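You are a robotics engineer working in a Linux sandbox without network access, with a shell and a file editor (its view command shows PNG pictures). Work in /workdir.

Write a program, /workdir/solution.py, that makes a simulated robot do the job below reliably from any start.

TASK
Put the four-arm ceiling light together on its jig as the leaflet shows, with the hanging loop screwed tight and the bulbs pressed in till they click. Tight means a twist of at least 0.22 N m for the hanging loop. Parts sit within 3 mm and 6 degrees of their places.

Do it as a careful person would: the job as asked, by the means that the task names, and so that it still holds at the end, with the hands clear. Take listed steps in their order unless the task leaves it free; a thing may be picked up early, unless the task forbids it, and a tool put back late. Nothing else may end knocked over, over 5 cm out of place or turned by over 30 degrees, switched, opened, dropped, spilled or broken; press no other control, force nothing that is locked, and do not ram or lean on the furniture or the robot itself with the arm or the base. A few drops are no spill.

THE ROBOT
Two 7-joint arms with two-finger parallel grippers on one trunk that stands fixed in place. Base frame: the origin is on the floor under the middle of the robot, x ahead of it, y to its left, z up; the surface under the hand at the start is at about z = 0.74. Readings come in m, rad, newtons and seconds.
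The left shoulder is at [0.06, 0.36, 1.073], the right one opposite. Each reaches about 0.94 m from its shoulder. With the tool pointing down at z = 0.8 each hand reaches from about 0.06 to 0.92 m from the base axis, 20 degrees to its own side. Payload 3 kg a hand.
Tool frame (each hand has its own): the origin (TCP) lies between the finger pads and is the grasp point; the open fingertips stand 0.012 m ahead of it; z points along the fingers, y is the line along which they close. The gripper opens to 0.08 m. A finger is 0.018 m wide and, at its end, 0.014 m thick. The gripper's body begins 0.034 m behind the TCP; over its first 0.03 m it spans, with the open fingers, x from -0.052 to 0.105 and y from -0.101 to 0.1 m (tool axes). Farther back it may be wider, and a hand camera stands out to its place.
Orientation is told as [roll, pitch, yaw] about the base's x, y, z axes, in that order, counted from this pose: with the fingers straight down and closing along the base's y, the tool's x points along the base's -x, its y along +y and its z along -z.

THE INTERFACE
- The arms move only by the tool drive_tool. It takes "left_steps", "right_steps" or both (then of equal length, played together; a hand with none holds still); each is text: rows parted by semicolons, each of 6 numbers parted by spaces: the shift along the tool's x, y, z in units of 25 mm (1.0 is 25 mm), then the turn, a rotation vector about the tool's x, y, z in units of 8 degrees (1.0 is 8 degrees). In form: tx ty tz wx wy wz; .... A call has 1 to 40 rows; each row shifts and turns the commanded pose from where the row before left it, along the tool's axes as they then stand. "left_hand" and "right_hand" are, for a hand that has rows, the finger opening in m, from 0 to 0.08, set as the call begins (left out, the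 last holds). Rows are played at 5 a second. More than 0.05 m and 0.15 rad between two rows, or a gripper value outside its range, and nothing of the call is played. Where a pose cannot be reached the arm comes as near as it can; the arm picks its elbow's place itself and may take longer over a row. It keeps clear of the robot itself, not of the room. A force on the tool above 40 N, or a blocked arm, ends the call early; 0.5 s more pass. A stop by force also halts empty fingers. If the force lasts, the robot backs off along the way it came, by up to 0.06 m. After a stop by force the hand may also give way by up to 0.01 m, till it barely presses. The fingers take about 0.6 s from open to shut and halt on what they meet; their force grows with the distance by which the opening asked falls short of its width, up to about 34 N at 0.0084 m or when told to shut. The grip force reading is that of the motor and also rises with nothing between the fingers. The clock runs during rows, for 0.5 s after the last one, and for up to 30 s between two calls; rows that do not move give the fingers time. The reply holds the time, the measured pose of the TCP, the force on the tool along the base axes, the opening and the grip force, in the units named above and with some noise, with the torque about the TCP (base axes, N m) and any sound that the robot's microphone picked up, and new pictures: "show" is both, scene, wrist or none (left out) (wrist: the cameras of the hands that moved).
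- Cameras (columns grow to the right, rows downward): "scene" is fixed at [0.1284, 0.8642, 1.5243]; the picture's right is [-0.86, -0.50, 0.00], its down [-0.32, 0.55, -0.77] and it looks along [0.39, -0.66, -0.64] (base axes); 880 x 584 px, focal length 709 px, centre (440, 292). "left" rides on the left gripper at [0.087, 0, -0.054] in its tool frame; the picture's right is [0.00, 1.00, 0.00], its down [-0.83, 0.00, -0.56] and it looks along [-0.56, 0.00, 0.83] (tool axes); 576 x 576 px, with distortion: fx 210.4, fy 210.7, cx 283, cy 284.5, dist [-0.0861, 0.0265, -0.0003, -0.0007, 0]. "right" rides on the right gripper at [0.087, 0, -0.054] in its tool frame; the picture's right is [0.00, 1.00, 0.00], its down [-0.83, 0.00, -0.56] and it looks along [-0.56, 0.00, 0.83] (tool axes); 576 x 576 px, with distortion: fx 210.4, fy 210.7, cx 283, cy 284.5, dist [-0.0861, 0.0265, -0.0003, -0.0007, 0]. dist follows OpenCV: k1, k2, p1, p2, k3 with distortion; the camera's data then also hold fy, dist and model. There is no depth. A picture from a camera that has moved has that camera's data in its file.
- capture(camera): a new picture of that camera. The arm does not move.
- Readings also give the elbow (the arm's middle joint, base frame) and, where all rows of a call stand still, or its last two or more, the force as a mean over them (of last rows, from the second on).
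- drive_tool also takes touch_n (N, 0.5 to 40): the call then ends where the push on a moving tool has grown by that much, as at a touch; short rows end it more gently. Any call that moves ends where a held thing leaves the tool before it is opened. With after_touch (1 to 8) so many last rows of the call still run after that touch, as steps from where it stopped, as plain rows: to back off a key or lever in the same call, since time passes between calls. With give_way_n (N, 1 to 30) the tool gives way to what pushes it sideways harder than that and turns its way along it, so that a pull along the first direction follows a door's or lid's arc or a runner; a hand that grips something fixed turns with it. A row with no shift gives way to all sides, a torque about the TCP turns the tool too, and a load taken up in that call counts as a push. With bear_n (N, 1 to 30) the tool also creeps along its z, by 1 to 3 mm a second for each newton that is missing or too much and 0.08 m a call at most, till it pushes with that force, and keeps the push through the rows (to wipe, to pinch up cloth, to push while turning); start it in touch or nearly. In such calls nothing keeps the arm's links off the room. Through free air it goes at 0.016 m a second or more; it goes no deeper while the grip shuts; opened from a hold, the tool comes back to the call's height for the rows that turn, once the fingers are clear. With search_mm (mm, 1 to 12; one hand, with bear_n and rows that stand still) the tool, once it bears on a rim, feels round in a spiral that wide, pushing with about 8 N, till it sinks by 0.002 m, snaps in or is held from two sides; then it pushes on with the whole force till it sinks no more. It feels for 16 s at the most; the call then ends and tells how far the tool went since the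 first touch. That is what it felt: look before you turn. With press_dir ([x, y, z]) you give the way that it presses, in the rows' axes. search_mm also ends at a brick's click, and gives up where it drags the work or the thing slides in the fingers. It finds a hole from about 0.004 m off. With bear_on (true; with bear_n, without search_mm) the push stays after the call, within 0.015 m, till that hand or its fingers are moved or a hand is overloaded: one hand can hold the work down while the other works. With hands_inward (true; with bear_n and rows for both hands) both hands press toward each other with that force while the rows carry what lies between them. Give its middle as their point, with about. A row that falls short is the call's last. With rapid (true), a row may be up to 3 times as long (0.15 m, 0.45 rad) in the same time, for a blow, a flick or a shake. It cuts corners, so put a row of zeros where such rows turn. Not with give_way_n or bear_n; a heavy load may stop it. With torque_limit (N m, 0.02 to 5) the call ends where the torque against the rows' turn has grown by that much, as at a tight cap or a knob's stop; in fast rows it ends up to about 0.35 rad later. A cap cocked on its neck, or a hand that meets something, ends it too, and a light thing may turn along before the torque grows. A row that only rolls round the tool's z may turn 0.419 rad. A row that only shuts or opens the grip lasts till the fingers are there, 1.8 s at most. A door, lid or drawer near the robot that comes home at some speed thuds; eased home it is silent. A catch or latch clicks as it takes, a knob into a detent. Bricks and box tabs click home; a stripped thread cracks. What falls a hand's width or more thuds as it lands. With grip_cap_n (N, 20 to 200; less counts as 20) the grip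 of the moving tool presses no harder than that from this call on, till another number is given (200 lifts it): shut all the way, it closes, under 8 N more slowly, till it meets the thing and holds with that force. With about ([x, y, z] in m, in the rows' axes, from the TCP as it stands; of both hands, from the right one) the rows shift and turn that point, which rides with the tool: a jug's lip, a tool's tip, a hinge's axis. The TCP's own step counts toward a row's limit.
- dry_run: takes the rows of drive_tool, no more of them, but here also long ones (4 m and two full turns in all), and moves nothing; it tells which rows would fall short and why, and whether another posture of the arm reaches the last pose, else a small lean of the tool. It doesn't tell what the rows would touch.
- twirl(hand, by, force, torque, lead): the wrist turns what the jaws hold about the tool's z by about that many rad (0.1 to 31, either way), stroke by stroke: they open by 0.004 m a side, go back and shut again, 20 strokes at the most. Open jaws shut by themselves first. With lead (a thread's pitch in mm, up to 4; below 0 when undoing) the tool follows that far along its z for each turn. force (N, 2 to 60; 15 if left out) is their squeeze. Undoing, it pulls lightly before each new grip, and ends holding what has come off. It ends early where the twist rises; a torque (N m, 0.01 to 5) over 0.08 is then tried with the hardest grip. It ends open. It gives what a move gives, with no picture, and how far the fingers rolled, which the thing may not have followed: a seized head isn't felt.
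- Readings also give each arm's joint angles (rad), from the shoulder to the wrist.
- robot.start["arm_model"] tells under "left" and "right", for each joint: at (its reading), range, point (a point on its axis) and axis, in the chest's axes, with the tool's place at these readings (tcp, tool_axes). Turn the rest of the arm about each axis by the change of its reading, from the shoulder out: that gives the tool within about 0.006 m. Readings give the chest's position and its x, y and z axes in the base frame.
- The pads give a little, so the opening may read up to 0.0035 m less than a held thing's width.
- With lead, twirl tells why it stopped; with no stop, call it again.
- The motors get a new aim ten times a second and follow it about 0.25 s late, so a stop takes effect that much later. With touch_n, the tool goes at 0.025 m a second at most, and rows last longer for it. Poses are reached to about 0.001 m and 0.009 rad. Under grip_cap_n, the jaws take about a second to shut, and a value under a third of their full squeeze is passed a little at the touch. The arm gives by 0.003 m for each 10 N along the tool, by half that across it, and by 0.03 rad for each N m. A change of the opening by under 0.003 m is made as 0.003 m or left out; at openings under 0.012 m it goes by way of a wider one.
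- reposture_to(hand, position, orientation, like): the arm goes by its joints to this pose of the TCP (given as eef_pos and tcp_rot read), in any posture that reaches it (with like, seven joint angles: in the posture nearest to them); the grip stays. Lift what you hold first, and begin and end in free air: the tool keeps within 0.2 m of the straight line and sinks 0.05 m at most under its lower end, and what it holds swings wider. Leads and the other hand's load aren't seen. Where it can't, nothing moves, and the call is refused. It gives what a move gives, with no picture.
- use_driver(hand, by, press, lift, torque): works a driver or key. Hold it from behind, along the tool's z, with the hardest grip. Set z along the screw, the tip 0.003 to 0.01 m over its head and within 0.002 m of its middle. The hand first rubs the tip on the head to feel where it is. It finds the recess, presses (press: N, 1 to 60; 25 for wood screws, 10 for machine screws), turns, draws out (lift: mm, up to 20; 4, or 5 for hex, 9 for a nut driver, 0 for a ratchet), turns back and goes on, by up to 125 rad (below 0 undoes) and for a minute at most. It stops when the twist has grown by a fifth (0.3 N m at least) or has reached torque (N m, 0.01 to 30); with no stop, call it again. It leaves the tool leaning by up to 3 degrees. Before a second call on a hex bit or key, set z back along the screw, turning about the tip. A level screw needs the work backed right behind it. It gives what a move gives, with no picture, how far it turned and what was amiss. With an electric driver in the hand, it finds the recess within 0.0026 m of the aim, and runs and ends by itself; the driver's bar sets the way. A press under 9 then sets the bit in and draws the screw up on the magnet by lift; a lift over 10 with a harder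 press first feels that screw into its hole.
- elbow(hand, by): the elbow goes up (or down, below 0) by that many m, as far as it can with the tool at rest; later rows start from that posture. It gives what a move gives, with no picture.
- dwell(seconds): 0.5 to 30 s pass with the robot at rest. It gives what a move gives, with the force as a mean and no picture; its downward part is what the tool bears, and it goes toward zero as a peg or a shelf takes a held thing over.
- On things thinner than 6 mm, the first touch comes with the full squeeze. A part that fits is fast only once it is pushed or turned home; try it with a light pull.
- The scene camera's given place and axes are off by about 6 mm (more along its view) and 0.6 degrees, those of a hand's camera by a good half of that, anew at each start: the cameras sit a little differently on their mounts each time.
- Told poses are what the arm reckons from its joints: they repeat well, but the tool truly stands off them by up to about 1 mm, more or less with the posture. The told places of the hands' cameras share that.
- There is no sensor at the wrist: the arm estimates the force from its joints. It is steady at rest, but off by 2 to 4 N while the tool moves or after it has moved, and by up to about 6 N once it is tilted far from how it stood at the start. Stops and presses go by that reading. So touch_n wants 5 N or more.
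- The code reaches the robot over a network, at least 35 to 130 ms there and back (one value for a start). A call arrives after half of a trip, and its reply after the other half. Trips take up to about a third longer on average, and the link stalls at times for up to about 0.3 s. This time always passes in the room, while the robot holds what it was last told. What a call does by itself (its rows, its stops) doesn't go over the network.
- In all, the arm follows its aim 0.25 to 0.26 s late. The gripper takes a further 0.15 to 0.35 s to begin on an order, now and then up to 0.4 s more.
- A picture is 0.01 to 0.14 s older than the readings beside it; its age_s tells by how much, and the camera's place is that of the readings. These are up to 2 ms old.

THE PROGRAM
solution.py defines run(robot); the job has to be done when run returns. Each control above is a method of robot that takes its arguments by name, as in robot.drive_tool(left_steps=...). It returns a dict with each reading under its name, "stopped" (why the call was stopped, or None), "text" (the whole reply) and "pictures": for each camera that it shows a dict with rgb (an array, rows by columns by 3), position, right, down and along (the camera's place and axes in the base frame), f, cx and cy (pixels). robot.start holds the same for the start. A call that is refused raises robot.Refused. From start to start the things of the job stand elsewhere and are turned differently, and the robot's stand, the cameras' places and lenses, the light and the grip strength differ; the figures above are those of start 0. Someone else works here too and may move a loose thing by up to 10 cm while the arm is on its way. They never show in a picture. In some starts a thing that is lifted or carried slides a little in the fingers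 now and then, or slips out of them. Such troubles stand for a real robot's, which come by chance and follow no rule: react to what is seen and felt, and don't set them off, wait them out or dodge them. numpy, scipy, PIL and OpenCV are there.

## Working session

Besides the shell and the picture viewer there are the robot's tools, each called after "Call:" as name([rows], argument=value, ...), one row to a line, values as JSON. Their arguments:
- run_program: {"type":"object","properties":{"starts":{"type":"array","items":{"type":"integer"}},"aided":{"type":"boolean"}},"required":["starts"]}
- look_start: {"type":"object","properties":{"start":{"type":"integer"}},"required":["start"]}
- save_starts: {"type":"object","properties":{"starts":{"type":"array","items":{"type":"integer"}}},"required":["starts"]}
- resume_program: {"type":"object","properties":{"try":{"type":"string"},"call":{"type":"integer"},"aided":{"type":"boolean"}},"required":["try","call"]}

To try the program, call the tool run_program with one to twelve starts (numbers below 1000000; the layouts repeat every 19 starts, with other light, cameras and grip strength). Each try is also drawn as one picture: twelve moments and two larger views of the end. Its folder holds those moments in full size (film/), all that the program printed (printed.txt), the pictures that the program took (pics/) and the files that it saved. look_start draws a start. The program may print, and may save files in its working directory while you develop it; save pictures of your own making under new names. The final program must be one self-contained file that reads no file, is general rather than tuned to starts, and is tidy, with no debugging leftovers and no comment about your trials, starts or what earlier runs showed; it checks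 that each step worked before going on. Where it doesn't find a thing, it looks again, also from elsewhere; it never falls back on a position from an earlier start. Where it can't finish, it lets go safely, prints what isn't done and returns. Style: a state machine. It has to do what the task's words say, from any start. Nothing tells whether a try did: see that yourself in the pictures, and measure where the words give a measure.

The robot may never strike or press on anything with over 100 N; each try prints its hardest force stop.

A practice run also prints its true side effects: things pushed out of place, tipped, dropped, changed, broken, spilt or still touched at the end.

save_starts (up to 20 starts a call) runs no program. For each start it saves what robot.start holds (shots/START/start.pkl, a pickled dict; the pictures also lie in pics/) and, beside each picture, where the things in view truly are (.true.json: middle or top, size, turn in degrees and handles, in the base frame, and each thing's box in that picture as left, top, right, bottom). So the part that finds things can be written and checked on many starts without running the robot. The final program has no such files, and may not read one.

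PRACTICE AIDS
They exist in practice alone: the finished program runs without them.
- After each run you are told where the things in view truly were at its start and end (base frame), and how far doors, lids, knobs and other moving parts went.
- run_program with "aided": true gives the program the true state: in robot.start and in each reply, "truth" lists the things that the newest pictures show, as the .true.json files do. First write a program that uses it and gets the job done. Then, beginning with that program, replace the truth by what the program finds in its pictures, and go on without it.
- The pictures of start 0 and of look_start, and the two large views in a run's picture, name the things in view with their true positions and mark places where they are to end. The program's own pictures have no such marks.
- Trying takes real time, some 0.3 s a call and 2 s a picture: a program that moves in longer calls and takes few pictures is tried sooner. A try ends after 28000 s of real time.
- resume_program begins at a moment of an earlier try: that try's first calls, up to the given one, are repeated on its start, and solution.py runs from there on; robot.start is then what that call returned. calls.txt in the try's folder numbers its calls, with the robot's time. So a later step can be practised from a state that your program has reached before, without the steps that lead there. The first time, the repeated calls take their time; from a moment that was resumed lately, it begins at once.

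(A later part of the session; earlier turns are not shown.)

```bash
cd /workdir; cat src/z_run.py
```

```text
# ------------------------------------------------------- the state machine

class State(enum.Enum):
    SURVEY = "look over the whole bench"
    SEARCH = "look round one spot for what has moved or fallen"
    CHOOSE = "plan the next move"
    APPROACH = "go over a part and measure it"
    GRASP = "take it"
    CARRY = "bring it over its goal"
    SET_DOWN = "put it on the bench"
    INSERT = "line it up and lower it onto its seat"
    PRESS = "press a bulb till it clicks"
    RELEASE = "let go and see that it sits"
    PUSH_HOME = "press a bulb that has not clicked yet with a fingertip"
    SCREW = "run the loop down its thread"
    TIGHTEN = "tighten it"
    INSPECT = "look the finished light over"
    FINISH = "clear the hands and report"
    DONE = "done"


# Poses of the left hand (x, y, z, yaw, pitch) from which the bench is looked over, and those of a second look.
SURVEYS = [[(0.45, 0.52, 1.04, 0, 0), (0.58, 0.68, 1.06, 0, 0), (0.70, 0.50, 1.03, -80, 0), (0.70, 0.32, 1.03, -160, 0),
            (0.66, 0.10, 1.03, 70, 0), (0.76, 0.32, 1.04, 0, -15), (0.50, 0.20, 0.98, 0, -30), (0.48, 0.14, 1.0, 0, 10)],
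           [(0.42, 0.62, 1.0, -30, 0), (0.62, 0.56, 1.03, -130, 0), (0.74, 0.42, 1.04, -40, 0), (0.72, 0.16, 1.03, -90, 0),
            (0.56, 0.24, 1.0, -170, 0), (0.62, 0.02, 1.03, 0, 0), (0.50, 0.30, 1.0, 80, 0), (0.40, 0.30, 1.0, 0, 0)]]
BENCH_LOW, BENCH_HIGH = np.array([0.30, -0.82]), np.array([1.0, 0.68])
HOVER = 0.07        # the height from which a part is measured before it is taken
ENTRY = {ARM: 24 * MM, COLUMN: 96 * MM, LOOP: 4.5 * MM, DISH: 46 * MM, TUBE: 42 * MM, BULB: 10.5 * MM}   # over the seat
RING_GRIP = 44.7 * MM   # the height of the tool over the loop's foot while it turns the ring
TIGHT = 0.44        # N m, with room for the error of the reading


def unseen_terrain():
    """What is kept clear of before the bench has been seen."""
    ahead = np.arange(MAP_LOW[0], MAP_HIGH[0] - CELL / 2, CELL)
    heights = np.interp(ahead, [0.58, 0.64, 0.82, 0.88], [0.16, 0.25, 0.25, 0.28])
    return Terrain(np.repeat(heights[:, None], round((MAP_HIGH[1] - MAP_LOW[1]) / CELL), 1), [])


class Job:
    """Each state is a method that returns the next state."""

    def __init__(self, robot):
        self.robot = robot
        self.hands = [Hand(robot, side) for side in SIDES]
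        self.bench = None
        self.calibrated = set()
        self.move = None        # the move under way
        self.hold = None        # the pose of the held part in the tool frame
        self.spot = None        # where to search
        self.screwer = None
        self.idle_twist = 0.0
        self.doubtful = []      # seats whose part the last look did not show in its place
        self.counts = collections.Counter()

    def run(self, state=State.SURVEY):
        while state is not State.DONE:
            self.counts[state] += 1
            try:
                state = getattr(self, state.name.lower())()
            except self.robot.Refused as refusal:
                print(f"Not done: the robot refused a call in the step '{state.value}': {refusal}")
                state = State.DONE if state is State.FINISH else State.FINISH

    # ---- moving

    def terrain(self):
        if self.bench is None:
            return unseen_terrain()
        return self.bench.terrain(*[self.move.thing] * (self.hold is not None))

    def follow_route(self, hand, end, opening=None):
        near = finger_points(round(max(opening or 0, hand.width), 3))
        laden = self.hold is not None and hand is self.move.hand
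        if laden:
            near = np.vstack([near, apply(self.hold, self.move.thing.shape.points[::2])])
        path = route(hand.chain, hand.aim, end, self.terrain(), near)
        return path is not None and hand.drive(path, stride=0.025 if laden else 0.04, opening=opening)

    def park(self, hand):
        if not hand.parked:
            self.follow_route(hand, hand.parking)
            hand.straighten()

    def travel(self, hand, end, opening=None):
        """Takes a hand to a pose by a safe route, while the other one waits aside."""
        for other in self.hands:
            if other is not hand:
                self.park(other)
        return self.follow_route(hand, end, opening)

    def views_from(self, hand, tools):
        return [hand.look() for tool in tools if self.travel(hand, tool, 0.08)]

    def still_holds(self):
        hand = self.move.hand
        if hand.stopped and "left the tool" in hand.stopped:
            hand.drive([], rest=4)
        return hand.width > 0.8 * MM

    def dropped(self):
        """Sets off the search for a part that has left the fingers."""
        hand, thing = self.move.hand, self.move.thing
        self.spot, self.hold = apply(hand.tool @ self.hold, thing.shape.middle), None
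        print(f"The {NAMES[thing.shape]} slipped out of the fingers.")
        self.bench.forget(thing)
        hand.rise(0.04)
        return State.SEARCH

    def abandoned(self):
        """Gives up a way of taking a part, before it is lifted."""
        self.move.hand.failures.append(self.move.tool)
        return State.CHOOSE

    def put_back(self):
        """Gives up a move with the part in the fingers: it returns to where it lay."""
        self.move.hand.failures.append(self.move.tool)
        self.move.goal, self.move.seat = self.move.thing.place, None
        return State.CARRY

    # ---- looking

    def survey(self):
        seen = {hand: [] for hand in self.hands}
        for poses in SURVEYS:
            for hand in sorted(self.hands, key=lambda hand: hand.parked):
                seen[hand] += self.views_from(hand, [hand.mirrored(*spot) for spot in poses])
                if hand not in self.calibrated and (mount := calibrate(seen[hand])) is not None:
                    hand.mount = mount
                    self.calibrated.add(hand)
            views = sum(seen.values(), [])
            if self.bench is None:
                things = find(views, WANTED, BENCH_LOW, BENCH_HIGH)
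                if not any(thing.shape is JIG for thing in things):
                    continue
                self.bench = Bench(things)
            else:
                self.bench.update(views, BENCH_LOW, BENCH_HIGH)
            self.bench.clutter, self.bench.bare = map_clutter(views, self.bench.things)
            if len(self.calibrated) == 2 and not self.bench.missing_parts():
                break
        return State.CHOOSE if self.bench else State.FINISH

    def search(self):
        views = []
        for count, reach in ((3, 0.17), (6, 0.3)):
            hand, tools = viewpoints(self.hands, self.spot, self.terrain(), count)
            views += self.views_from(hand, [tool for tool in tools if all(np.abs(tool - v.tool).max() > 0.02 for v in views)])
            low, high = np.maximum(self.spot[:2] - reach, BENCH_LOW), np.minimum(self.spot[:2] + reach, BENCH_HIGH)
            self.bench.update(views, low, high)
            if not self.bench.missing_parts():
                return State.CHOOSE
        return State.SURVEY if self.counts[State.SURVEY] < 5 else State.CHOOSE

    def choose(self):
        seats = self.bench.open_seats()
        if not self.bench.loop_seat.fast and (not seats or ORDER.index(seats[0].shape) > ORDER.index(LOOP)):
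            return State.SCREW if self.counts[State.SCREW] < 7 else State.FINISH
        if any(self.counts[seat] < 3 for seat in self.bench.unclicked()):
            return State.PUSH_HOME
        if not seats:
            return State.INSPECT
        if self.counts[State.CHOOSE] > 120:
            return State.FINISH
        self.move = self.bench.clearing_move(self.hands) or self.bench.fitting_move(self.hands)
        if self.move.thing is None:
            self.counts["no move"] += 1
            return State.SURVEY if self.counts["no move"] < 2 else State.FINISH
        return State.APPROACH

    # ---- taking a part

    def approach(self):
        move = self.move
        hand, thing, planned = move.hand, move.thing, move.thing.place
        if not self.travel(hand, shifted(move.tool, Z * HOVER), move.grip.opening):
            self.park(hand)
            return self.abandoned()
        view = hand.look()
        near = [other for other in self.bench.loose() if other is not thing and apart(other.middle, thing.middle) < 0.1]
        support = self.bench.support(thing, [view], thing.rest.ways(planned, 3 * MM))
        if support is None or support < SHOWN or self.bench.recheck([view], near):
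            self.spot = thing.middle
            hand.failures += [move.tool] * (support is None or support < SHOWN)
            return State.SEARCH
        axis = 0 if stands(planned) else 2
        swung = wrap(heading(thing.place[:3, axis]) - heading(planned[:3, axis]))
        if apart(thing.middle, apply(planned, thing.shape.middle)) > 5 * MM or abs(swung) > 10 * DEG:
            return State.CHOOSE
        move.tool = move.grip.tool(thing.place, yaw_of(move.tool) + swung)
        return State.GRASP

    def grasp(self):
        move = self.move
        hand, grip = move.hand, move.grip
        hand.drive([shifted(move.tool, Z * (HOVER - 0.012))], stride=0.012)
        reached = hand.lower(move.tool) < 3 * MM
        if reached:
            hand.grip(0)
        exact = not (grip.aside or grip.skew)
        if not reached or hand.width < 1.5 * MM or exact and abs(hand.width - grip.width + MM) > 3 * MM:
            hand.grip(grip.opening)
            hand.rise(HOVER)
            return self.abandoned()
        self.hold = inverse(hand.tool) @ move.thing.place
        if exact:
            self.hold[1, 3] -= apply(self.hold, grip.point)[1]
        hand.rise(0.035 if move.thing.place[2, 3] < BENCH + 0.03 else 0.06, rest=1)
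        return State.CARRY if self.still_holds() else self.dropped()

    def carry(self):
        move = self.move
        above = ENTRY[move.thing.shape] + 0.018 if move.seat else 0.03
        end = shifted(move.goal @ inverse(self.hold), Z * above)
        arrived = self.travel(move.hand, end)
        if not arrived and self.still_holds():
            arrived = self.travel(move.hand, end)
        if not self.still_holds():
            return self.dropped()
        if arrived:
            return State.INSERT if move.seat else State.SET_DOWN
        if move.goal is not move.thing.place:
            return self.put_back()
        move.goal = move.hand.tool @ self.hold
        move.goal[2, 3] -= apply(move.goal, move.thing.shape.points)[:, 2].min() - BENCH
        return State.SET_DOWN

    def measure_hold(self, view):
        """Measures how the part sits in the fingers.  Tells whether the view shows it there."""
        shape = self.move.thing.shape
        for off in (1, 4):
            ways = shifts(X * off * MM, Y * 0.4 * MM, Z * off * MM) + turns(np.zeros(3), Y * off * 2.5 * DEG, X * 0.6 * DEG)
            ways += turns(self.hold[:3, 3], self.hold[:3, 2] * off * 1.5 * DEG) if shape in (ARM, LOOP) else []
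            hold, support = measure(shape, self.hold, [view], ways, carried=True)
            if support > SHOWN:
                self.hold = hold
                return True
        return False

    def tool_for(self, goal):
        """The pose of the tool that puts the held part upright at a goal."""
        if self.move.thing.shape is ARM:
            return goal @ inverse(self.hold)
        tool = self.move.hand.tool
        part = tool @ self.hold
        return shifted(turned_about(tool, turn_onto(part[:3, 2], Z), part[:3, 3]), goal[:3, 3] - part[:3, 3])

    # ---- putting it down

    def set_down(self):
        move = self.move
        hand, thing = move.hand, move.thing
        tool, view = move.goal @ inverse(self.hold), hand.look()
        if stands(move.goal) and not move.grip.aside and self.measure_hold(view):
            tool = self.tool_for(move.goal)
        hand.drive([pose(np.r_[tool[:2, 3], hand.aim[2, 3]], tool[:3, :3])], stride=0.012)
        hand.lower(shifted(tool, -Z * 4 * MM), touch=5)
        if not self.still_holds():
            return self.dropped()
        place = hand.tool @ self.hold
        hand.grip(min(hand.width + 16 * MM, 0.08))
        self.hold = None
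        hand.rise(HOVER)
        thing.rest, thing.place = resting(thing.shape, place)
        thing.set_aside += 1
        support = self.bench.support(thing, [hand.look()], thing.rest.ways(thing.place, 5 * MM))
        self.spot = thing.middle
        return State.CHOOSE if support is not None and support > SHOWN else State.SEARCH

    def measure_seat(self, seat, views, others):
        """Where the views show a seat to be, by the jig or the part under it; or None."""
        base = seat.under.part if seat.under else self.bench.jig
        nominal = seat.under.place if seat.under else base.place
        ways = shifts(X * MM, Y * MM, Z * 0.3 * MM) + turns(self.bench.jig.middle, Z * 0.4 * DEG)
        others = others + around([thing for thing in self.bench.things if thing not in (base, seat.part, self.move.thing)],
                                 seat.place[:3, 3])
        place, support = measure(base.shape, nominal, views, ways, others)
        return place @ inverse(nominal) @ seat.place if support > SHOWN else None

    def line_up(self):
        """Brings the held part just over its entry.  Returns the pose of the tool with the part on its seat."""
        move = self.move
        hand, shape, tool = move.hand, move.thing.shape, None
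        for above in (7 * MM, 4 * MM, 4 * MM):
            view = hand.look()
            if not self.still_holds() or not self.measure_hold(view):
                return None
            goal = self.measure_seat(move.seat, [view], [(shape, view.tool @ self.hold)])
            move.goal = move.goal if goal is None else pose(goal[:3, 3], (goal if shape is ARM else move.goal)[:3, :3])
            before, tool = tool, self.tool_for(move.goal)
            over = shifted(tool, Z * (ENTRY[shape] + above))
            if apart(over[:3, 3], hand.tool[:3, 3]) > 2 * MM or over[2, 3] > hand.tool[2, 3]:
                hand.drive([pose(np.r_[over[:2, 3], max(over[2, 3], hand.aim[2, 3])], over[:3, :3])], stride=0.006)
            hand.lower(over)
            if before is not None and np.linalg.norm((tool - before)[:3, 3]) < 1.5 * MM:
                break
        return tool

    def insert(self):
        move = self.move
        hand, shape = move.hand, move.thing.shape
        seated, hand.heard_click = 2.5 * MM, False
        for _ in range(3):
            tool = self.line_up()
            if tool is None:
                break
            bottom = shifted(tool, -Z * 4 * MM)
            gap = hand.lower(bottom) - 4 * MM
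            if gap > max(ENTRY[shape] - 5 * MM, seated) and self.still_holds():
                hand.drive([], rest=2, bear_n=8, search_mm=4, press_dir=(-Z @ hand.tool[:3, :3]).tolist())
                hand.aim = hand.tool
                bottom = pose(np.r_[hand.tool[:2, 3], bottom[2, 3]], bottom[:3, :3])
            if gap > seated and self.still_holds():
                gap = hand.lower(bottom, touch=10) - 4 * MM
            if not self.still_holds():
                return State.RELEASE
            if gap < max(ENTRY[shape] - 10 * MM, seated):
                return State.PRESS if shape is BULB else State.RELEASE
            hand.rise(ENTRY[shape] + 0.012 - gap)
        return self.put_back() if self.still_holds() else self.dropped()

    def push_for_click(self, hand, seat):
        """Pushes down in short steps till a click is heard or the force is all that a bulb can need."""
        for _ in range(10):
            if hand.heard_click or hand.force[2] > 31:
                break
            if not hand.drive([shifted(hand.aim, -Z * 2 * MM)], stride=0.002, rest=2):
                break
        hand.drive([hand.tool], stride=0.004)
        seat.fast = hand.heard_click

    def press(self):
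        self.push_for_click(self.move.hand, self.move.seat)
        return State.RELEASE

    def release(self):
        move = self.move
        hand, thing, seat = move.hand, move.thing, move.seat
        place, self.hold = hand.tool @ self.hold, None
        hand.grip(move.grip.opening)
        hand.rise(0.045)
        view = hand.look()
        goal = self.measure_seat(seat, [view], [(thing.shape, seat.place)])
        if self.bench.sits(thing, seat, seat.turned_like(move.goal if goal is None else goal, place), [view]):
            return State.CHOOSE
        print(f"The {NAMES[thing.shape]} is not seen on its seat.")
        self.spot = thing.middle
        self.bench.forget(thing)
        return State.SEARCH

    def push_home(self):
        seat = min(self.bench.unclicked(), key=lambda seat: self.counts[seat])
        self.counts[seat] += 1
        hand, tool = plan_pushing(self.hands, apply(seat.part.place, Z * BULB_TIP), self.bench.terrain(seat.part))
        if not self.travel(hand, shifted(tool, Z * 0.03), 0):
            return State.CHOOSE
        hand.heard_click = False
        if abs(hand.lower(shifted(tool, -Z * 5 * MM)) - 5 * MM) < 4 * MM:
            self.push_for_click(hand, seat)
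        hand.rise(0.05)
        return State.CHOOSE

    # ---- the hanging loop

    def screw(self):
        loop = self.bench.loop_seat.part
        ring = np.r_[self.bench.jig.place[:2, 3], loop.place[2, 3] + RING_GRIP]
        lowest = BENCH + HUB_TOP + COLUMN_TOP + RING_GRIP
        hand, last = plan_screwing(self.hands, ring, self.bench.terrain(loop))
        self.screwer = hand

        def over_ring():
            ahead = (heading(loop.place[:3, 0]) - last) % math.pi
            return ahead, pose(np.r_[loop.place[:2, 3], ring[2]], tool_rotation(last + ahead))

        if not self.travel(hand, shifted(over_ring()[1], Z * 0.05), 0.046):
            return State.CHOOSE
        ways = shifts(X * MM, Y * MM, Z * MM) + turns(loop.place[:3, 3], Z * 8 * DEG)
        self.bench.support(loop, [hand.look()], ways)
        ahead, tool = over_ring()
        hand.spin(wrap(yaw_of(hand.aim) - last - math.pi / 2) + math.pi / 2 - ahead, 0.3)
        hand.drive([shifted(tool, Z * 0.03)], stride=0.012)
        hand.lower(tool)
        for _ in range(22):
            self.idle_twist = hand.torque[2]
            hand.grip(0)
            if not 2.5 * MM < hand.width < 8 * MM:
                break
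            if not self.stroke(hand, ahead):
                return State.TIGHTEN
            hand.grip(0.046)
            hand.spin(-math.pi, 0.4, rest=1)
            hand.settle()
            tool = shifted(tool, -Z * min(PITCH * ahead / (2 * math.pi), tool[2, 3] - lowest))
            ahead = math.pi
            hand.drive([pose(tool[:3, 3], tool_rotation(last + ahead))], stride=0.004)
        hand.grip(0.046)
        hand.rise(0.05)
        return State.CHOOSE

    def stroke(self, hand, angle):
        """Turns the loop on by an angle.  Tells whether it still runs freely."""
        for _ in range(3):
            before = yaw_of(hand.tool)
            if hand.spin(angle, 0.2, torque_limit=0.28):
                return True
            angle -= abs(wrap(yaw_of(hand.tool) - before))
        return False

    def tighten(self):
        hand, seat = self.screwer, self.bench.loop_seat
        loop, home = seat.part, seat.place[2, 3] - THREAD
        for _ in range(14):
            hand.spin(0.05, 0.02, rest=3)
            twist = hand.torque[2]
            if twist - self.idle_twist > TIGHT or hand.width > 9 * MM or hand.stopped:
                break
        loop.place = pose(np.r_[loop.place[:2, 3], home], turn(Z * yaw_of(hand.tool)))
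        hand.drive([], rest=4, opening=0.046)
        twist -= hand.torque[2]
        hand.rise(0.045)
        ways = shifts(X * 0.5 * MM, Y * 0.5 * MM, Z * 3 * MM) + turns(loop.place[:3, 3], Z * 8 * DEG)
        self.bench.support(loop, [hand.look()], ways)
        if twist > 0.32 and loop.place[2, 3] - home < 2.5 * MM:
            seat.offset, seat.fast = shifted(seat.offset, -Z * THREAD), True
        return State.CHOOSE

    # ---- the end

    def inspect(self):
        jig = self.bench.jig
        hand, tools = viewpoints(self.hands, jig.middle, self.terrain(), 5)
        views = self.views_from(hand, tools)
        self.bench.support(jig, views, jig.rest.ways(jig.place, MM))
        self.doubtful = [seat for seat in self.bench.seats
                         if not self.bench.sits(seat.part, seat, seat.turned_like(seat.place, seat.part.place), views)]
        return State.FINISH

    def finish(self):
        if self.hold is not None:
            hand = self.move.hand
            hand.lower(pose(np.r_[hand.aim[:2, 3], BENCH + 0.012], hand.aim[:3, :3]), touch=5)
            hand.grip(self.move.grip.opening)
            self.hold = None
            hand.rise(HOVER)
        for hand in self.hands:
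            self.park(hand)
        for hand in self.hands:
            self.follow_route(hand, hand.mirrored(0.45, 0.25, 1.15))
        if self.bench is None:
            print("Not done: the jig was not found, so nothing was put together.")
            return State.DONE
        undone = [f"{count} x {NAMES[shape]} not fitted"
                  for shape, count in collections.Counter(seat.shape for seat in self.bench.open_seats()).items()]
        undone += ["the hanging loop is not tight"] * (not self.bench.loop_seat.fast)
        undone += ["a bulb was not heard to click"] * len(self.bench.unclicked())
        undone += [f"a {NAMES[seat.shape]} is not seen in its place" for seat in self.doubtful]
        print("Not done: " + "; ".join(undone) + "." if undone else "The light is put together.")
        return State.DONE


def run(robot):
    cv2.setNumThreads(1)
    Job(robot).run()
```

```bash
cd /workdir; cat src/a_head.py src/c_parts.py src/f_find.py
```

```text
"""Puts the four-arm ceiling light together on its jig.

Order of the leaflet: arms, column, hanging loop, dishes, candle tubes, bulbs.

The hand cameras are calibrated on the grain of the bench.  Parts are found by
their colour and then measured by fitting their outlines to the pictures, on
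the bench and again in the fingers.  Every grasp and move is checked against
what was seen.  A state machine at the end of this file runs the job.

Lengths are in metres, except in the drawings of the parts (millimetres).
A pose is a 4 x 4 matrix in the base frame.
"""
import collections
import enum
import functools
import math

import cv2
import numpy as np
from scipy import ndimage
from scipy.optimize import least_squares
from scipy.spatial import ConvexHull, cKDTree
from scipy.spatial.transform import Rotation

MM = 0.001
DEG = math.pi / 180
BENCH = 0.74
X, Y, Z = np.eye(3)
SIDES = ("left", "right")


# ---------------------------------------------------------------- geometry

def unit(v):
    return v / np.maximum(np.linalg.norm(v, axis=-1, keepdims=True), 1e-12)


def turn(vector):
    """Rotation matrix of a rotation vector."""
    return cv2.Rodrigues(np.asarray(vector, float))[0]


def turn_vector(rotation):
    return Rotation.from_matrix(rotation).as_rotvec()


def pose(position=(0, 0, 0), rotation=np.eye(3)):
    matrix = np.eye(4)
    matrix[:3, :3] = rotation
    matrix[:3, 3] = position
    return matrix


def inverse(matrix):
    back = matrix[:3, :3].T
    return pose(-back @ matrix[:3, 3], back)


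def apply(matrix, points):
    return points @ matrix[:3, :3].T + matrix[:3, 3]


def shifted(matrix, by):
    return pose(matrix[:3, 3] + by, matrix[:3, :3])


def turned_about(matrix, vector, pivot):
    rotation = turn(vector)
    return pose(pivot + rotation @ (matrix[:3, 3] - pivot), rotation @ matrix[:3, :3])


def angle_between(a, b):
    return math.atan2(np.linalg.norm(np.cross(a, b)), np.dot(a, b))


def turn_onto(a, b):
    """The shortest rotation vector that takes direction a to direction b."""
    return unit(np.cross(a, b)) * angle_between(a, b)


def wrap(angle):
    return (angle + math.pi) % (2 * math.pi) - math.pi


def heading(v):
    return math.atan2(v[1], v[0])


def level(angle):
    return np.array([math.cos(angle), math.sin(angle), 0.0])


def tool_rotation(yaw=0.0, pitch=0.0, roll=0.0):
    return turn(Z * yaw) @ turn(Y * pitch) @ turn(X * roll) @ np.diag([-1.0, 1.0, -1.0])


def yaw_of(tool):
    return heading(tool[:3, 1]) - math.pi / 2


def apart(a, b):
    """The distance between two points, seen from above."""
    return np.linalg.norm(a[:2] - b[:2])


# --------------------------------------------------- drawings of the parts

LINE = "line"
BRASS, BLACK, PALE, WOOD = range(4)
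QUARTERS = [k * math.pi / 2 for k in range(4)]

JIG = Shape(
    Lathe(BRASS, (0, 25), (38, 25), (38, 58.8, LINE), (3.9, 58.8), (3.9, 155.2, LINE), (0, 155.2)),
    Lathe(WOOD, (0, 0), (46, 0), (46, 25, LINE), (0, 25)),
    *[Block(WOOD, (101, -14, -1), (129, 14, 35), a) for a in QUARTERS],
    *[Block(WOOD, (0, -14, -1), (105, 14, 9), a) for a in QUARTERS],
    cuts=[Block(BRASS, (13.9, -5.1, 48), (38, 5.1, 58.8), a) for a in QUARTERS]
    + [Block(BRASS, (14.2, -4.8, 48.3), (40, 4.8, 60), a) for a in QUARTERS])

RACK = Shape(Block(WOOD, (-45, -45, -1), (45, 45, 15)),
             *[Block(BLACK, (23.5, 23.5, 10), (32.5, 32.5, 15.1), a) for a in QUARTERS])

SLEEVE = Shape(Lathe(WOOD, (19, 0), (28, 0), (28, 144), (25, 150), (20, 150, LINE), (19, 149)),
               Lathe(BLACK, (0, 0), (19.5, 0), (19.5, 149), (0, 149)))

ARM = Shape(
    Block(BRASS, (-100.5, -4.5, 13.2), (0, 4.5, 24.2)),
    Block(BRASS, (-100.5, -4.5, 0), (-88.6, 4.5, 14)),
    Lathe(BRASS, (0, 0), (10.7, 0, LINE), (6, 6), (8.8, 10), (8.8, 23), (12.9, 26), (12.9, 29, LINE), (0, 29)),
    Lathe(BLACK, (0, 28), (8.45, 28), (8.45, 73.8), (7.3, 75), (6.1, 75, LINE), (5.4, 73.5), (5.4, 63), (0, 63)))

COLUMN = Shape(
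    Lathe(BRASS, (4.4, 0), (38, 0), (38, 3, LINE), (14, 11), (8.5, 16), (11.5, 20), (15.8, 32), (16.8, 42),
          (12.5, 56), (8.2, 70), (12, 79), (12, 85, LINE), (4.4, 85, LINE)))

LOOP = Shape(
    Lathe(BRASS, (0, 12), (4.3, 12), (4.3, 0, LINE), (10.45, 0, LINE), (10.45, 13, LINE), (6.5, 18.8), (0, 18.8)),
    Ring(BRASS, 31.7, 13.5, 2.6))

DISH = Shape(
    Lathe(PALE, (9.15, 0, LINE), (18, 0), (28.7, 6), (28.7, 14.3, LINE), (26, 14.3, LINE), (25.5, 8), (17, 4),
          (9.15, 4, LINE)))

TUBE = Shape(Lathe(PALE, (9.4, 0, LINE), (11.75, 0, LINE), (11.75, 41.2, LINE), (9.4, 41.2, LINE)))

BULB = Shape(
    Lathe(PALE, (0, 0), (4.7, 0, LINE), (4.7, 13.5), (0, 13.5)),
    Lathe(PALE, (0, 12.5), (5.4, 12.5), (10.3, 17.5), (12.4, 24), (12.3, 31), (9.7, 43), (5.7, 52), (1.7, 58),
          (0, 58.5)))

SOCKET_RADIUS = 115 * MM    # from the rod to a socket of the finished light
POST_TOP = 35 * MM          # heights on the jig, over the bench
HUB_TOP = 59 * MM
ROD_TIP = 155 * MM
COLUMN_TOP = 85 * MM        # over its own foot
CUP_TOP = 29 * MM           # heights on an arm, over its foot
DISH_FLOOR = 33 * MM
BULB_FOOT = 64.5 * MM
BULB_TIP = 58.5 * MM        # over its own foot
THREAD = 6.5 * MM           # how far over its seat the loop rests before it is screwed down
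PITCH = 1 * MM


FINGER = np.array([(12, 9, 0, 14.3), (-6, 9, 0, 14.5), (-7, 9, 7, 15), (-22, 10.3, 14, 26), (-35, 10.5, 13, 26.5)]) * MM


def finger_sections(opening):
    """Corners of the cross-sections of both fingers, tip first, in the tool frame."""
    return np.array([[[(front * half, side * (opening / 2 + y), z)
                       for front, y in ((1, inner), (1, outer), (-1, outer), (-1, inner))]
                      for z, half, inner, outer in FINGER] for side in (-1, 1)])


# ----------------------------------------------------------------- finding

LAYERS = np.array([3, 8, 13, 19, 26, 33, 40, 52, 66, 146]) * MM
GRID = 3 * MM


class Rest:
    """One way in which a shape rests on the bench.

    tilt, roll: degrees by which its axis leans from the vertical, and by which it is turned about that axis.
    period: the turn about the vertical after which it looks the same (0 if it is round).
    spins: turns about the vertical that its colours alone cannot tell apart.
    lowest: the height from which its colour stands out against the bench.
    slack: how freely its height and slope may vary, as when it is propped on something."""

    def __init__(self, shape, tilt=0, roll=0, period=360, spins=(0,), lowest=0.0, slack=None):
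        self.shape, self.period, self.spins = shape, period * DEG, spins
        self.slack = float(tilt != 0) if slack is None else slack
        self.place = pose(rotation=turn(X * tilt * DEG) @ turn(Z * roll * DEG))
        corner = apply(self.place, shape.points)[:, 2].min() if tilt else 0
        self.place[:3, 3] = np.r_[-apply(self.place, shape.middle)[:2], -corner]
        self.probes = self.pick_probes(LAYERS[LAYERS > lowest])

    def pick_probes(self, layers):
        """For each of its colours, points on the layers that should have it and points that should not."""
        ticks = np.arange(-self.shape.radius - 9 * MM, self.shape.radius + 9 * MM, 2 * MM)
        points = np.stack(np.meshgrid(ticks, ticks, layers), -1).reshape(-1, 3)
        own = apply(inverse(self.place), points)
        away = self.shape.distance(own)
        plan = apply(self.place, self.shape.points[self.shape.colours != WOOD])[:, :2]
        aside = cKDTree(plan).query(points[:, :2])[0] > 3.5 * MM
        chance, probes = np.random.default_rng(0), []
        for colour in {solid.colour for solid in self.shape.solids} - {WOOD}:
            near = np.min([s.distance(own) for s in self.shape.solids if s.colour == colour], 0)
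            inside = points[(near < -0.6 * MM) & (away > -8 * MM) & (away < 0)]
            outside = points[aside & (near > 4 * MM) & (near < 10 * MM)]
            probes.append((colour, *[chance.permutation(p)[:60] for p in (inside, outside)]))
        return probes

    def at(self, spot, yaw):
        return pose(np.r_[spot[:2], BENCH], turn(Z * yaw)) @ self.place

    def ways(self, place, off, slack=1.0):
        """The ways in which a pose of this rest may be wrong, if it is known to about off."""
        middle, slack = apply(place, self.shape.middle), slack * self.slack
        ways = shifts(X * off, Y * off)
        if self.period:
            ways += turns(middle, Z * off / self.shape.radius)
        if slack:
            level_axes = [unit(np.cross(Z, place[:3, 2]))] if abs(place[2, 2]) < 0.7 else [X, Y]
            ways += shifts(Z * slack * MM) + turns(middle, *np.array(level_axes) * slack * 4 * DEG)
            ways += turns(middle, place[:3, 2] * slack ** 2 * 2 * DEG) if self.shape in (ARM, LOOP) else []
        return ways


class Thing:
    """A thing of known shape where it was last seen."""

    def __init__(self, rest, place, score=0.0):
        self.rest, self.shape, self.place, self.score = rest, rest.shape, place, score
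        self.set_aside = 0      # how often it has been put down elsewhere

    @property
    def middle(self):
        return apply(self.place, self.shape.middle)

    def overlaps(self, other, share):
        if np.linalg.norm(self.middle - other.middle) > self.shape.radius + other.shape.radius:
            return False
        return any(np.mean(b.shape.distance(apply(inverse(b.place) @ a.place, a.shape.points)) < 2 * MM) > share
                   for a, b in ((self, other), (other, self)))


def agreement(views, depths, low, high, heights, cell):
    """Layer by layer over a grid: the mean colours of the views that see each point, and their weight."""
    grid = np.stack(np.meshgrid(*[np.arange(a, b, cell) for a, b in zip(low, high)], [0], indexing="ij"), -1)
    grid = grid[:, :, 0].astype(np.float32)
    for height in heights:
        grid[..., 2] = BENCH + height
        total, weights = np.zeros((*grid.shape[:2], 4), np.float32), np.zeros(grid.shape[:2], np.float32)
        for view, depth in zip(views, depths):
            bounds = np.clip((view.eye[:2, None] + [-0.6, 0.6] - np.c_[low]) / cell, 0, None).astype(int)
            area = slice(*bounds[0]), slice(*bounds[1])
            uv, offset = view.project(grid[area]), grid[area] - view.eye.astype(np.float32)
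            square = np.einsum("ijk,ijk->ij", offset, offset)
            weight = (sample(depth, uv, cv2.INTER_NEAREST) ** 2 > square) / (1 + (square / 0.2) ** 4)
            total[area] += sample(view.colours, uv) * weight[..., None]
            weights[area] += weight
        yield total / (weights[..., None] + 0.02), weights


class Layers:
    """The colours that the views agree on over a part of the bench, apart from the known things."""

    RIM = 48    # cells added round the grid

    def __init__(self, views, low, high, known):
        self.low = np.array(low)
        agreed, striking = [], []
        for mean, weights in agreement(views, [view.free_depth(known) for view in views], low, high, LAYERS, GRID):
            mean = cv2.copyMakeBorder(mean[..., :3], *[self.RIM] * 4, cv2.BORDER_REPLICATE)
            agreed.append(np.uint8(mean))
            striking.append(np.uint8(mean - 0.8 * cv2.blur(mean, (41, 41)) > 70))
        self.agreed, self.striking = (np.moveaxis(maps, -1, 0).copy() for maps in (agreed, striking))
        self.size = weights.shape

    def matches(self, rest):
        """The poses at which a resting shape suits the colours, each with its score."""
        best, best_yaw = np.zeros(self.size), np.zeros(self.size)
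        for yaw in np.arange(0, rest.period, 5 * MM / rest.shape.radius) if rest.period else [0.0]:
            likely = True
            for colour, inside, _ in rest.probes:
                hits = sum(self.striking[colour, k, i:i + self.size[0], j:j + self.size[1]]
                           for k, i, j in self.steps(inside[:10], yaw))
                likely = likely & (hits >= 5)
            cells = np.nonzero(likely)
            score = np.min([self.mean(colour, inside, cells, yaw) - 0.8 * self.mean(colour, outside, cells, yaw)
                            for colour, inside, outside in rest.probes], 0)
            best_yaw[cells] = np.where(score > best[cells], yaw, best_yaw[cells])
            best[cells] = np.maximum(best[cells], score)
        peaks = np.argwhere((best == ndimage.maximum_filter(best, 11)) & (best > 0.28))
        return [(rest.at(self.low + cell * GRID, best_yaw[tuple(cell)]), best[tuple(cell)]) for cell in peaks]

    def steps(self, points, yaw):
        across = np.rint(points @ turn(Z * yaw)[:2].T / GRID).astype(int) + self.RIM
        return np.c_[np.searchsorted(LAYERS, points[:, 2]), across]

    def mean(self, colour, points, cells, yaw):
        k, i, j = self.steps(points, yaw).T
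        return self.agreed[colour, k, cells[0][:, None] + i, cells[1][:, None] + j].mean(1) / 255


def best_views(views, point, count=5):
    """The nearest views that show a point."""
    showing = [view for view in views if view.shows(view.project(point[None]))[0]]
    return sorted(showing, key=lambda view: np.linalg.norm(view.eye - point))[:count]


def around(things, middle, reach=0.2):
    return [(t.shape, t.place) for t in things if np.linalg.norm(t.middle - middle) < reach]


def verified(thing, views, known, spins=(0,), off=3 * MM):
    """Fits a thing to the nearest views, starting from several headings.  Tells whether they show it."""
    near, others = best_views(views, thing.middle), around(known, thing.middle)

    def fitted(place, count):
        return measure(thing.shape, place, near[:count], thing.rest.ways(place, off), others)

    count = 2 if len(spins) > 2 else 4
    tries = [fitted(turned_about(thing.place, Z * spin * DEG, thing.middle), count) for spin in spins]
    thing.place, thing.score = max(tries, key=lambda fit: fit[1])
    if thing.score > 0.25:
        thing.place, thing.score = fitted(thing.place, len(near))
    return thing.score > 0.42


def find(views, wanted, low, high, known=()):
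    """Looks between two corners of the bench for so many things of each shape, beside the known ones."""
    layers, found = None, []
    for rest in RESTS:
        missing = wanted.get(rest.shape, 0) - sum(thing.shape is rest.shape for thing in found)
        misses = 0
        if missing > 0 and (layers is None or found and rest.shape is LOOP):
            layers = Layers(views, low, high, [*known, *found])
        for place, _ in sorted(layers.matches(rest) if missing > 0 else [], key=lambda match: -match[1]):
            thing, sure = Thing(rest, place), [*known, *found]
            if any(thing.overlaps(other, 0.3) for other in sure):
                continue
            if verified(thing, views, sure, rest.spins) and not any(thing.overlaps(other, 0.08) for other in sure):
                found.append(thing)
                missing -= 1
            else:
                misses += 1
            if missing == 0 or misses == 10:
                break
    return found


def tumbled_poses(views, shape, spot, known):
    """Poses in any attitude near a spot that suit the colours of a shape, each with its score."""
    colours, reach = np.unique(shape.colours), 1.5 * shape.radius + 12 * MM
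    corner = np.r_[spot[:2] - reach, BENCH + GRID / 2]
    layers = agreement(views, [view.free_depth(known, colours) for view in views], corner[:2], spot[:2] + reach,
                       np.arange(GRID / 2, spot[2] - BENCH + reach, GRID), GRID)
    hull = np.stack([mean + (1.8 / (weights + 0.02))[..., None] for mean, weights in layers], 2) / 255
    hull, probes = np.pad(hull, [(1, 1)] * 3 + [(0, 0)]), volume_probes(shape)
    rim = shape.points[ConvexHull(shape.points).vertices][::4] - shape.middle

    def scores(rotations, middles):
        def mean(colour, points):
            cells = (points @ rotations.transpose(0, 2, 1) + middles[:, None] - corner) / GRID + 1.5
            cells = np.clip(cells.astype(int), 0, np.array(hull.shape[:3]) - 1)
            return hull[cells[..., 0], cells[..., 1], cells[..., 2], colour].mean(1)

        lowest = (rotations[:, 2] @ rim.T).min(1) + middles[:, 2] - BENCH
        fits = [mean(colour, inside) - 0.7 * mean(colour, outside) for colour, inside, outside in probes]
        return (np.min(fits, 0) + np.mean(fits, 0)) / 2 - 60 * np.maximum(-lowest, 0) - 6 * np.clip(lowest, 0, 0.01)

    chance = np.random.default_rng(0)
    rotations = Rotation.random(5000, random_state=0).as_matrix()
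    anchors = chance.choice(probes[0][1], len(rotations))
    middles = spot + 5 * MM * chance.standard_normal((len(rotations), 3)) - np.einsum("nij,nj->ni", rotations, anchors)
    best = np.argsort(-scores(rotations, middles))[:40]
    for scatter in (1, 0.8, 0.6, 0.4, 0.3, 0.2):
        steps = scatter * chance.standard_normal((40, 50, 6)) * (np.arange(50) > 0)[:, None]
        swings = Rotation.from_rotvec(steps[..., :3].reshape(-1, 3) * 15 * DEG).as_matrix()
        rotations = swings @ np.repeat(rotations[best], 50, 0)
        middles = np.repeat(middles[best], 50, 0) + steps[..., 3:].reshape(-1, 3) * 4 * MM
        score = scores(rotations, middles)
        best = score.reshape(40, 50).argmax(1) + 50 * np.arange(40)
    return [(pose(middles[k] - rotations[k] @ shape.middle, rotations[k]), score[k]) for k in best]


@functools.lru_cache
def volume_probes(shape):
    """For each colour of a shape, points about its middle that should have it and points that should not."""
    points = shape.middle + np.random.default_rng(0).uniform(-1, 1, (200000, 3)) * (shape.radius + 9 * MM)
    away, probes = shape.distance(points), []
    for colour in np.unique(shape.colours):
        near = np.min([solid.distance(points) for solid in shape.solids if solid.colour == colour], 0)
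        inside, outside = points[(near < -0.5 * MM) & (near > -4 * MM)], points[(away > 4 * MM) & (near < 9 * MM)]
        probes.append((colour, inside[:90] - shape.middle, outside[:110] - shape.middle))
    return probes


def blotches(views, shape, low, high, known):
    """Points in space that stand out in the main colour of a shape, beside the known things."""
    colours, heights = np.unique(shape.colours), np.arange(5, 165, 10) * MM
    layers = agreement(views, [view.free_depth(known, colours) for view in views], low, high, heights, GRID)
    maps = [mean[..., colours[0]] * weights ** 2 / (weights ** 2 + 1) for mean, weights in layers]
    contrast = np.array([blur(layer, 1.3) - blur(layer, 12) for layer in maps])
    top = contrast.max(0)
    peaks = np.argwhere((top == ndimage.maximum_filter(top, 15)) & (top > 45))
    return [np.r_[low + cell * GRID, BENCH + heights[contrast[:, cell[0], cell[1]].argmax()]]
            for cell in sorted(peaks, key=lambda cell: -top[tuple(cell)])]


def find_tumbled(views, shape, low, high, known):
    """Looks for a part that has fallen and may lie on or lean against anything.  Returns it or None."""
    matches = []
    for spot in blotches(views, shape, low, high, known)[:10]:
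        matches += tumbled_poses(best_views(views, spot, 6), shape, spot, known)
    tried, found = [], []
    for place, score in sorted(matches, key=lambda match: -match[1]):
        place = right_way_up(shape, place)
        axes = [1, 2] if shape is ARM else [2]
        if score < 0.2 or len(tried) == 14:
            break
        if all(np.abs(place - other)[:3, axes].max() > 0.3 or apart(place[:3, 3], other[:3, 3]) > 0.012 for other in tried):
            tried.append(place)
            thing = Thing(TUMBLED[shape], place)
            if verified(thing, views, known) and not any(thing.overlaps(other, 0.3) for other in known):
                found.append(thing)
    return max(found, key=lambda thing: thing.score, default=None)


def right_way_up(shape, place):
    """The same pose, with the higher end of a tube as its top."""
    flipped = shape is TUBE and place[2, 2] < 0
    return turned_about(place, place[:3, 0] * math.pi * flipped, apply(place, shape.middle))


RESTS = [Rest(JIG, period=0.1, spins=range(0, 90, 9), lowest=45 * MM), Rest(RACK, period=90),
         Rest(SLEEVE, period=0, lowest=0.1),
         Rest(ARM), Rest(COLUMN, period=0), Rest(LOOP, 103, spins=range(0, 360, 30)), Rest(DISH, period=0),
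         Rest(BULB, 93, spins=(0, 180)), Rest(TUBE, period=0, lowest=35 * MM),
         Rest(LOOP, 87, spins=range(0, 360, 30), slack=2), Rest(BULB, 90, spins=(0, 180), slack=3),
         Rest(ARM, 90, 4.8), Rest(ARM, -90, -4.8), Rest(COLUMN, 107.5), Rest(TUBE, 90, period=180)]
UPRIGHT = {shape: Rest(shape, period=360 * (shape in (ARM, LOOP))) for shape in (ARM, COLUMN, LOOP, DISH, TUBE, BULB)}
TUMBLED = {shape: Rest(shape, 90, slack=2) for shape in UPRIGHT}


def resting(shape, place):
    """The rest and pose into which a shape settles when it is let go on the bench at about this pose."""
    rest = max((rest for rest in RESTS if rest.shape is shape and rest.slack <= 1),
               key=lambda rest: 2 * rest.place[2, 2] * place[2, 2] + (shape is ARM) * rest.place[2, 1] * place[2, 1]
               - rest.place[2, 2] ** 2)
    axis = 0 if rest.place[2, 2] > 0.7 else 2
    return rest, rest.at(apply(place, shape.middle), heading(place[:3, axis]) - heading(rest.place[:3, axis]))
```

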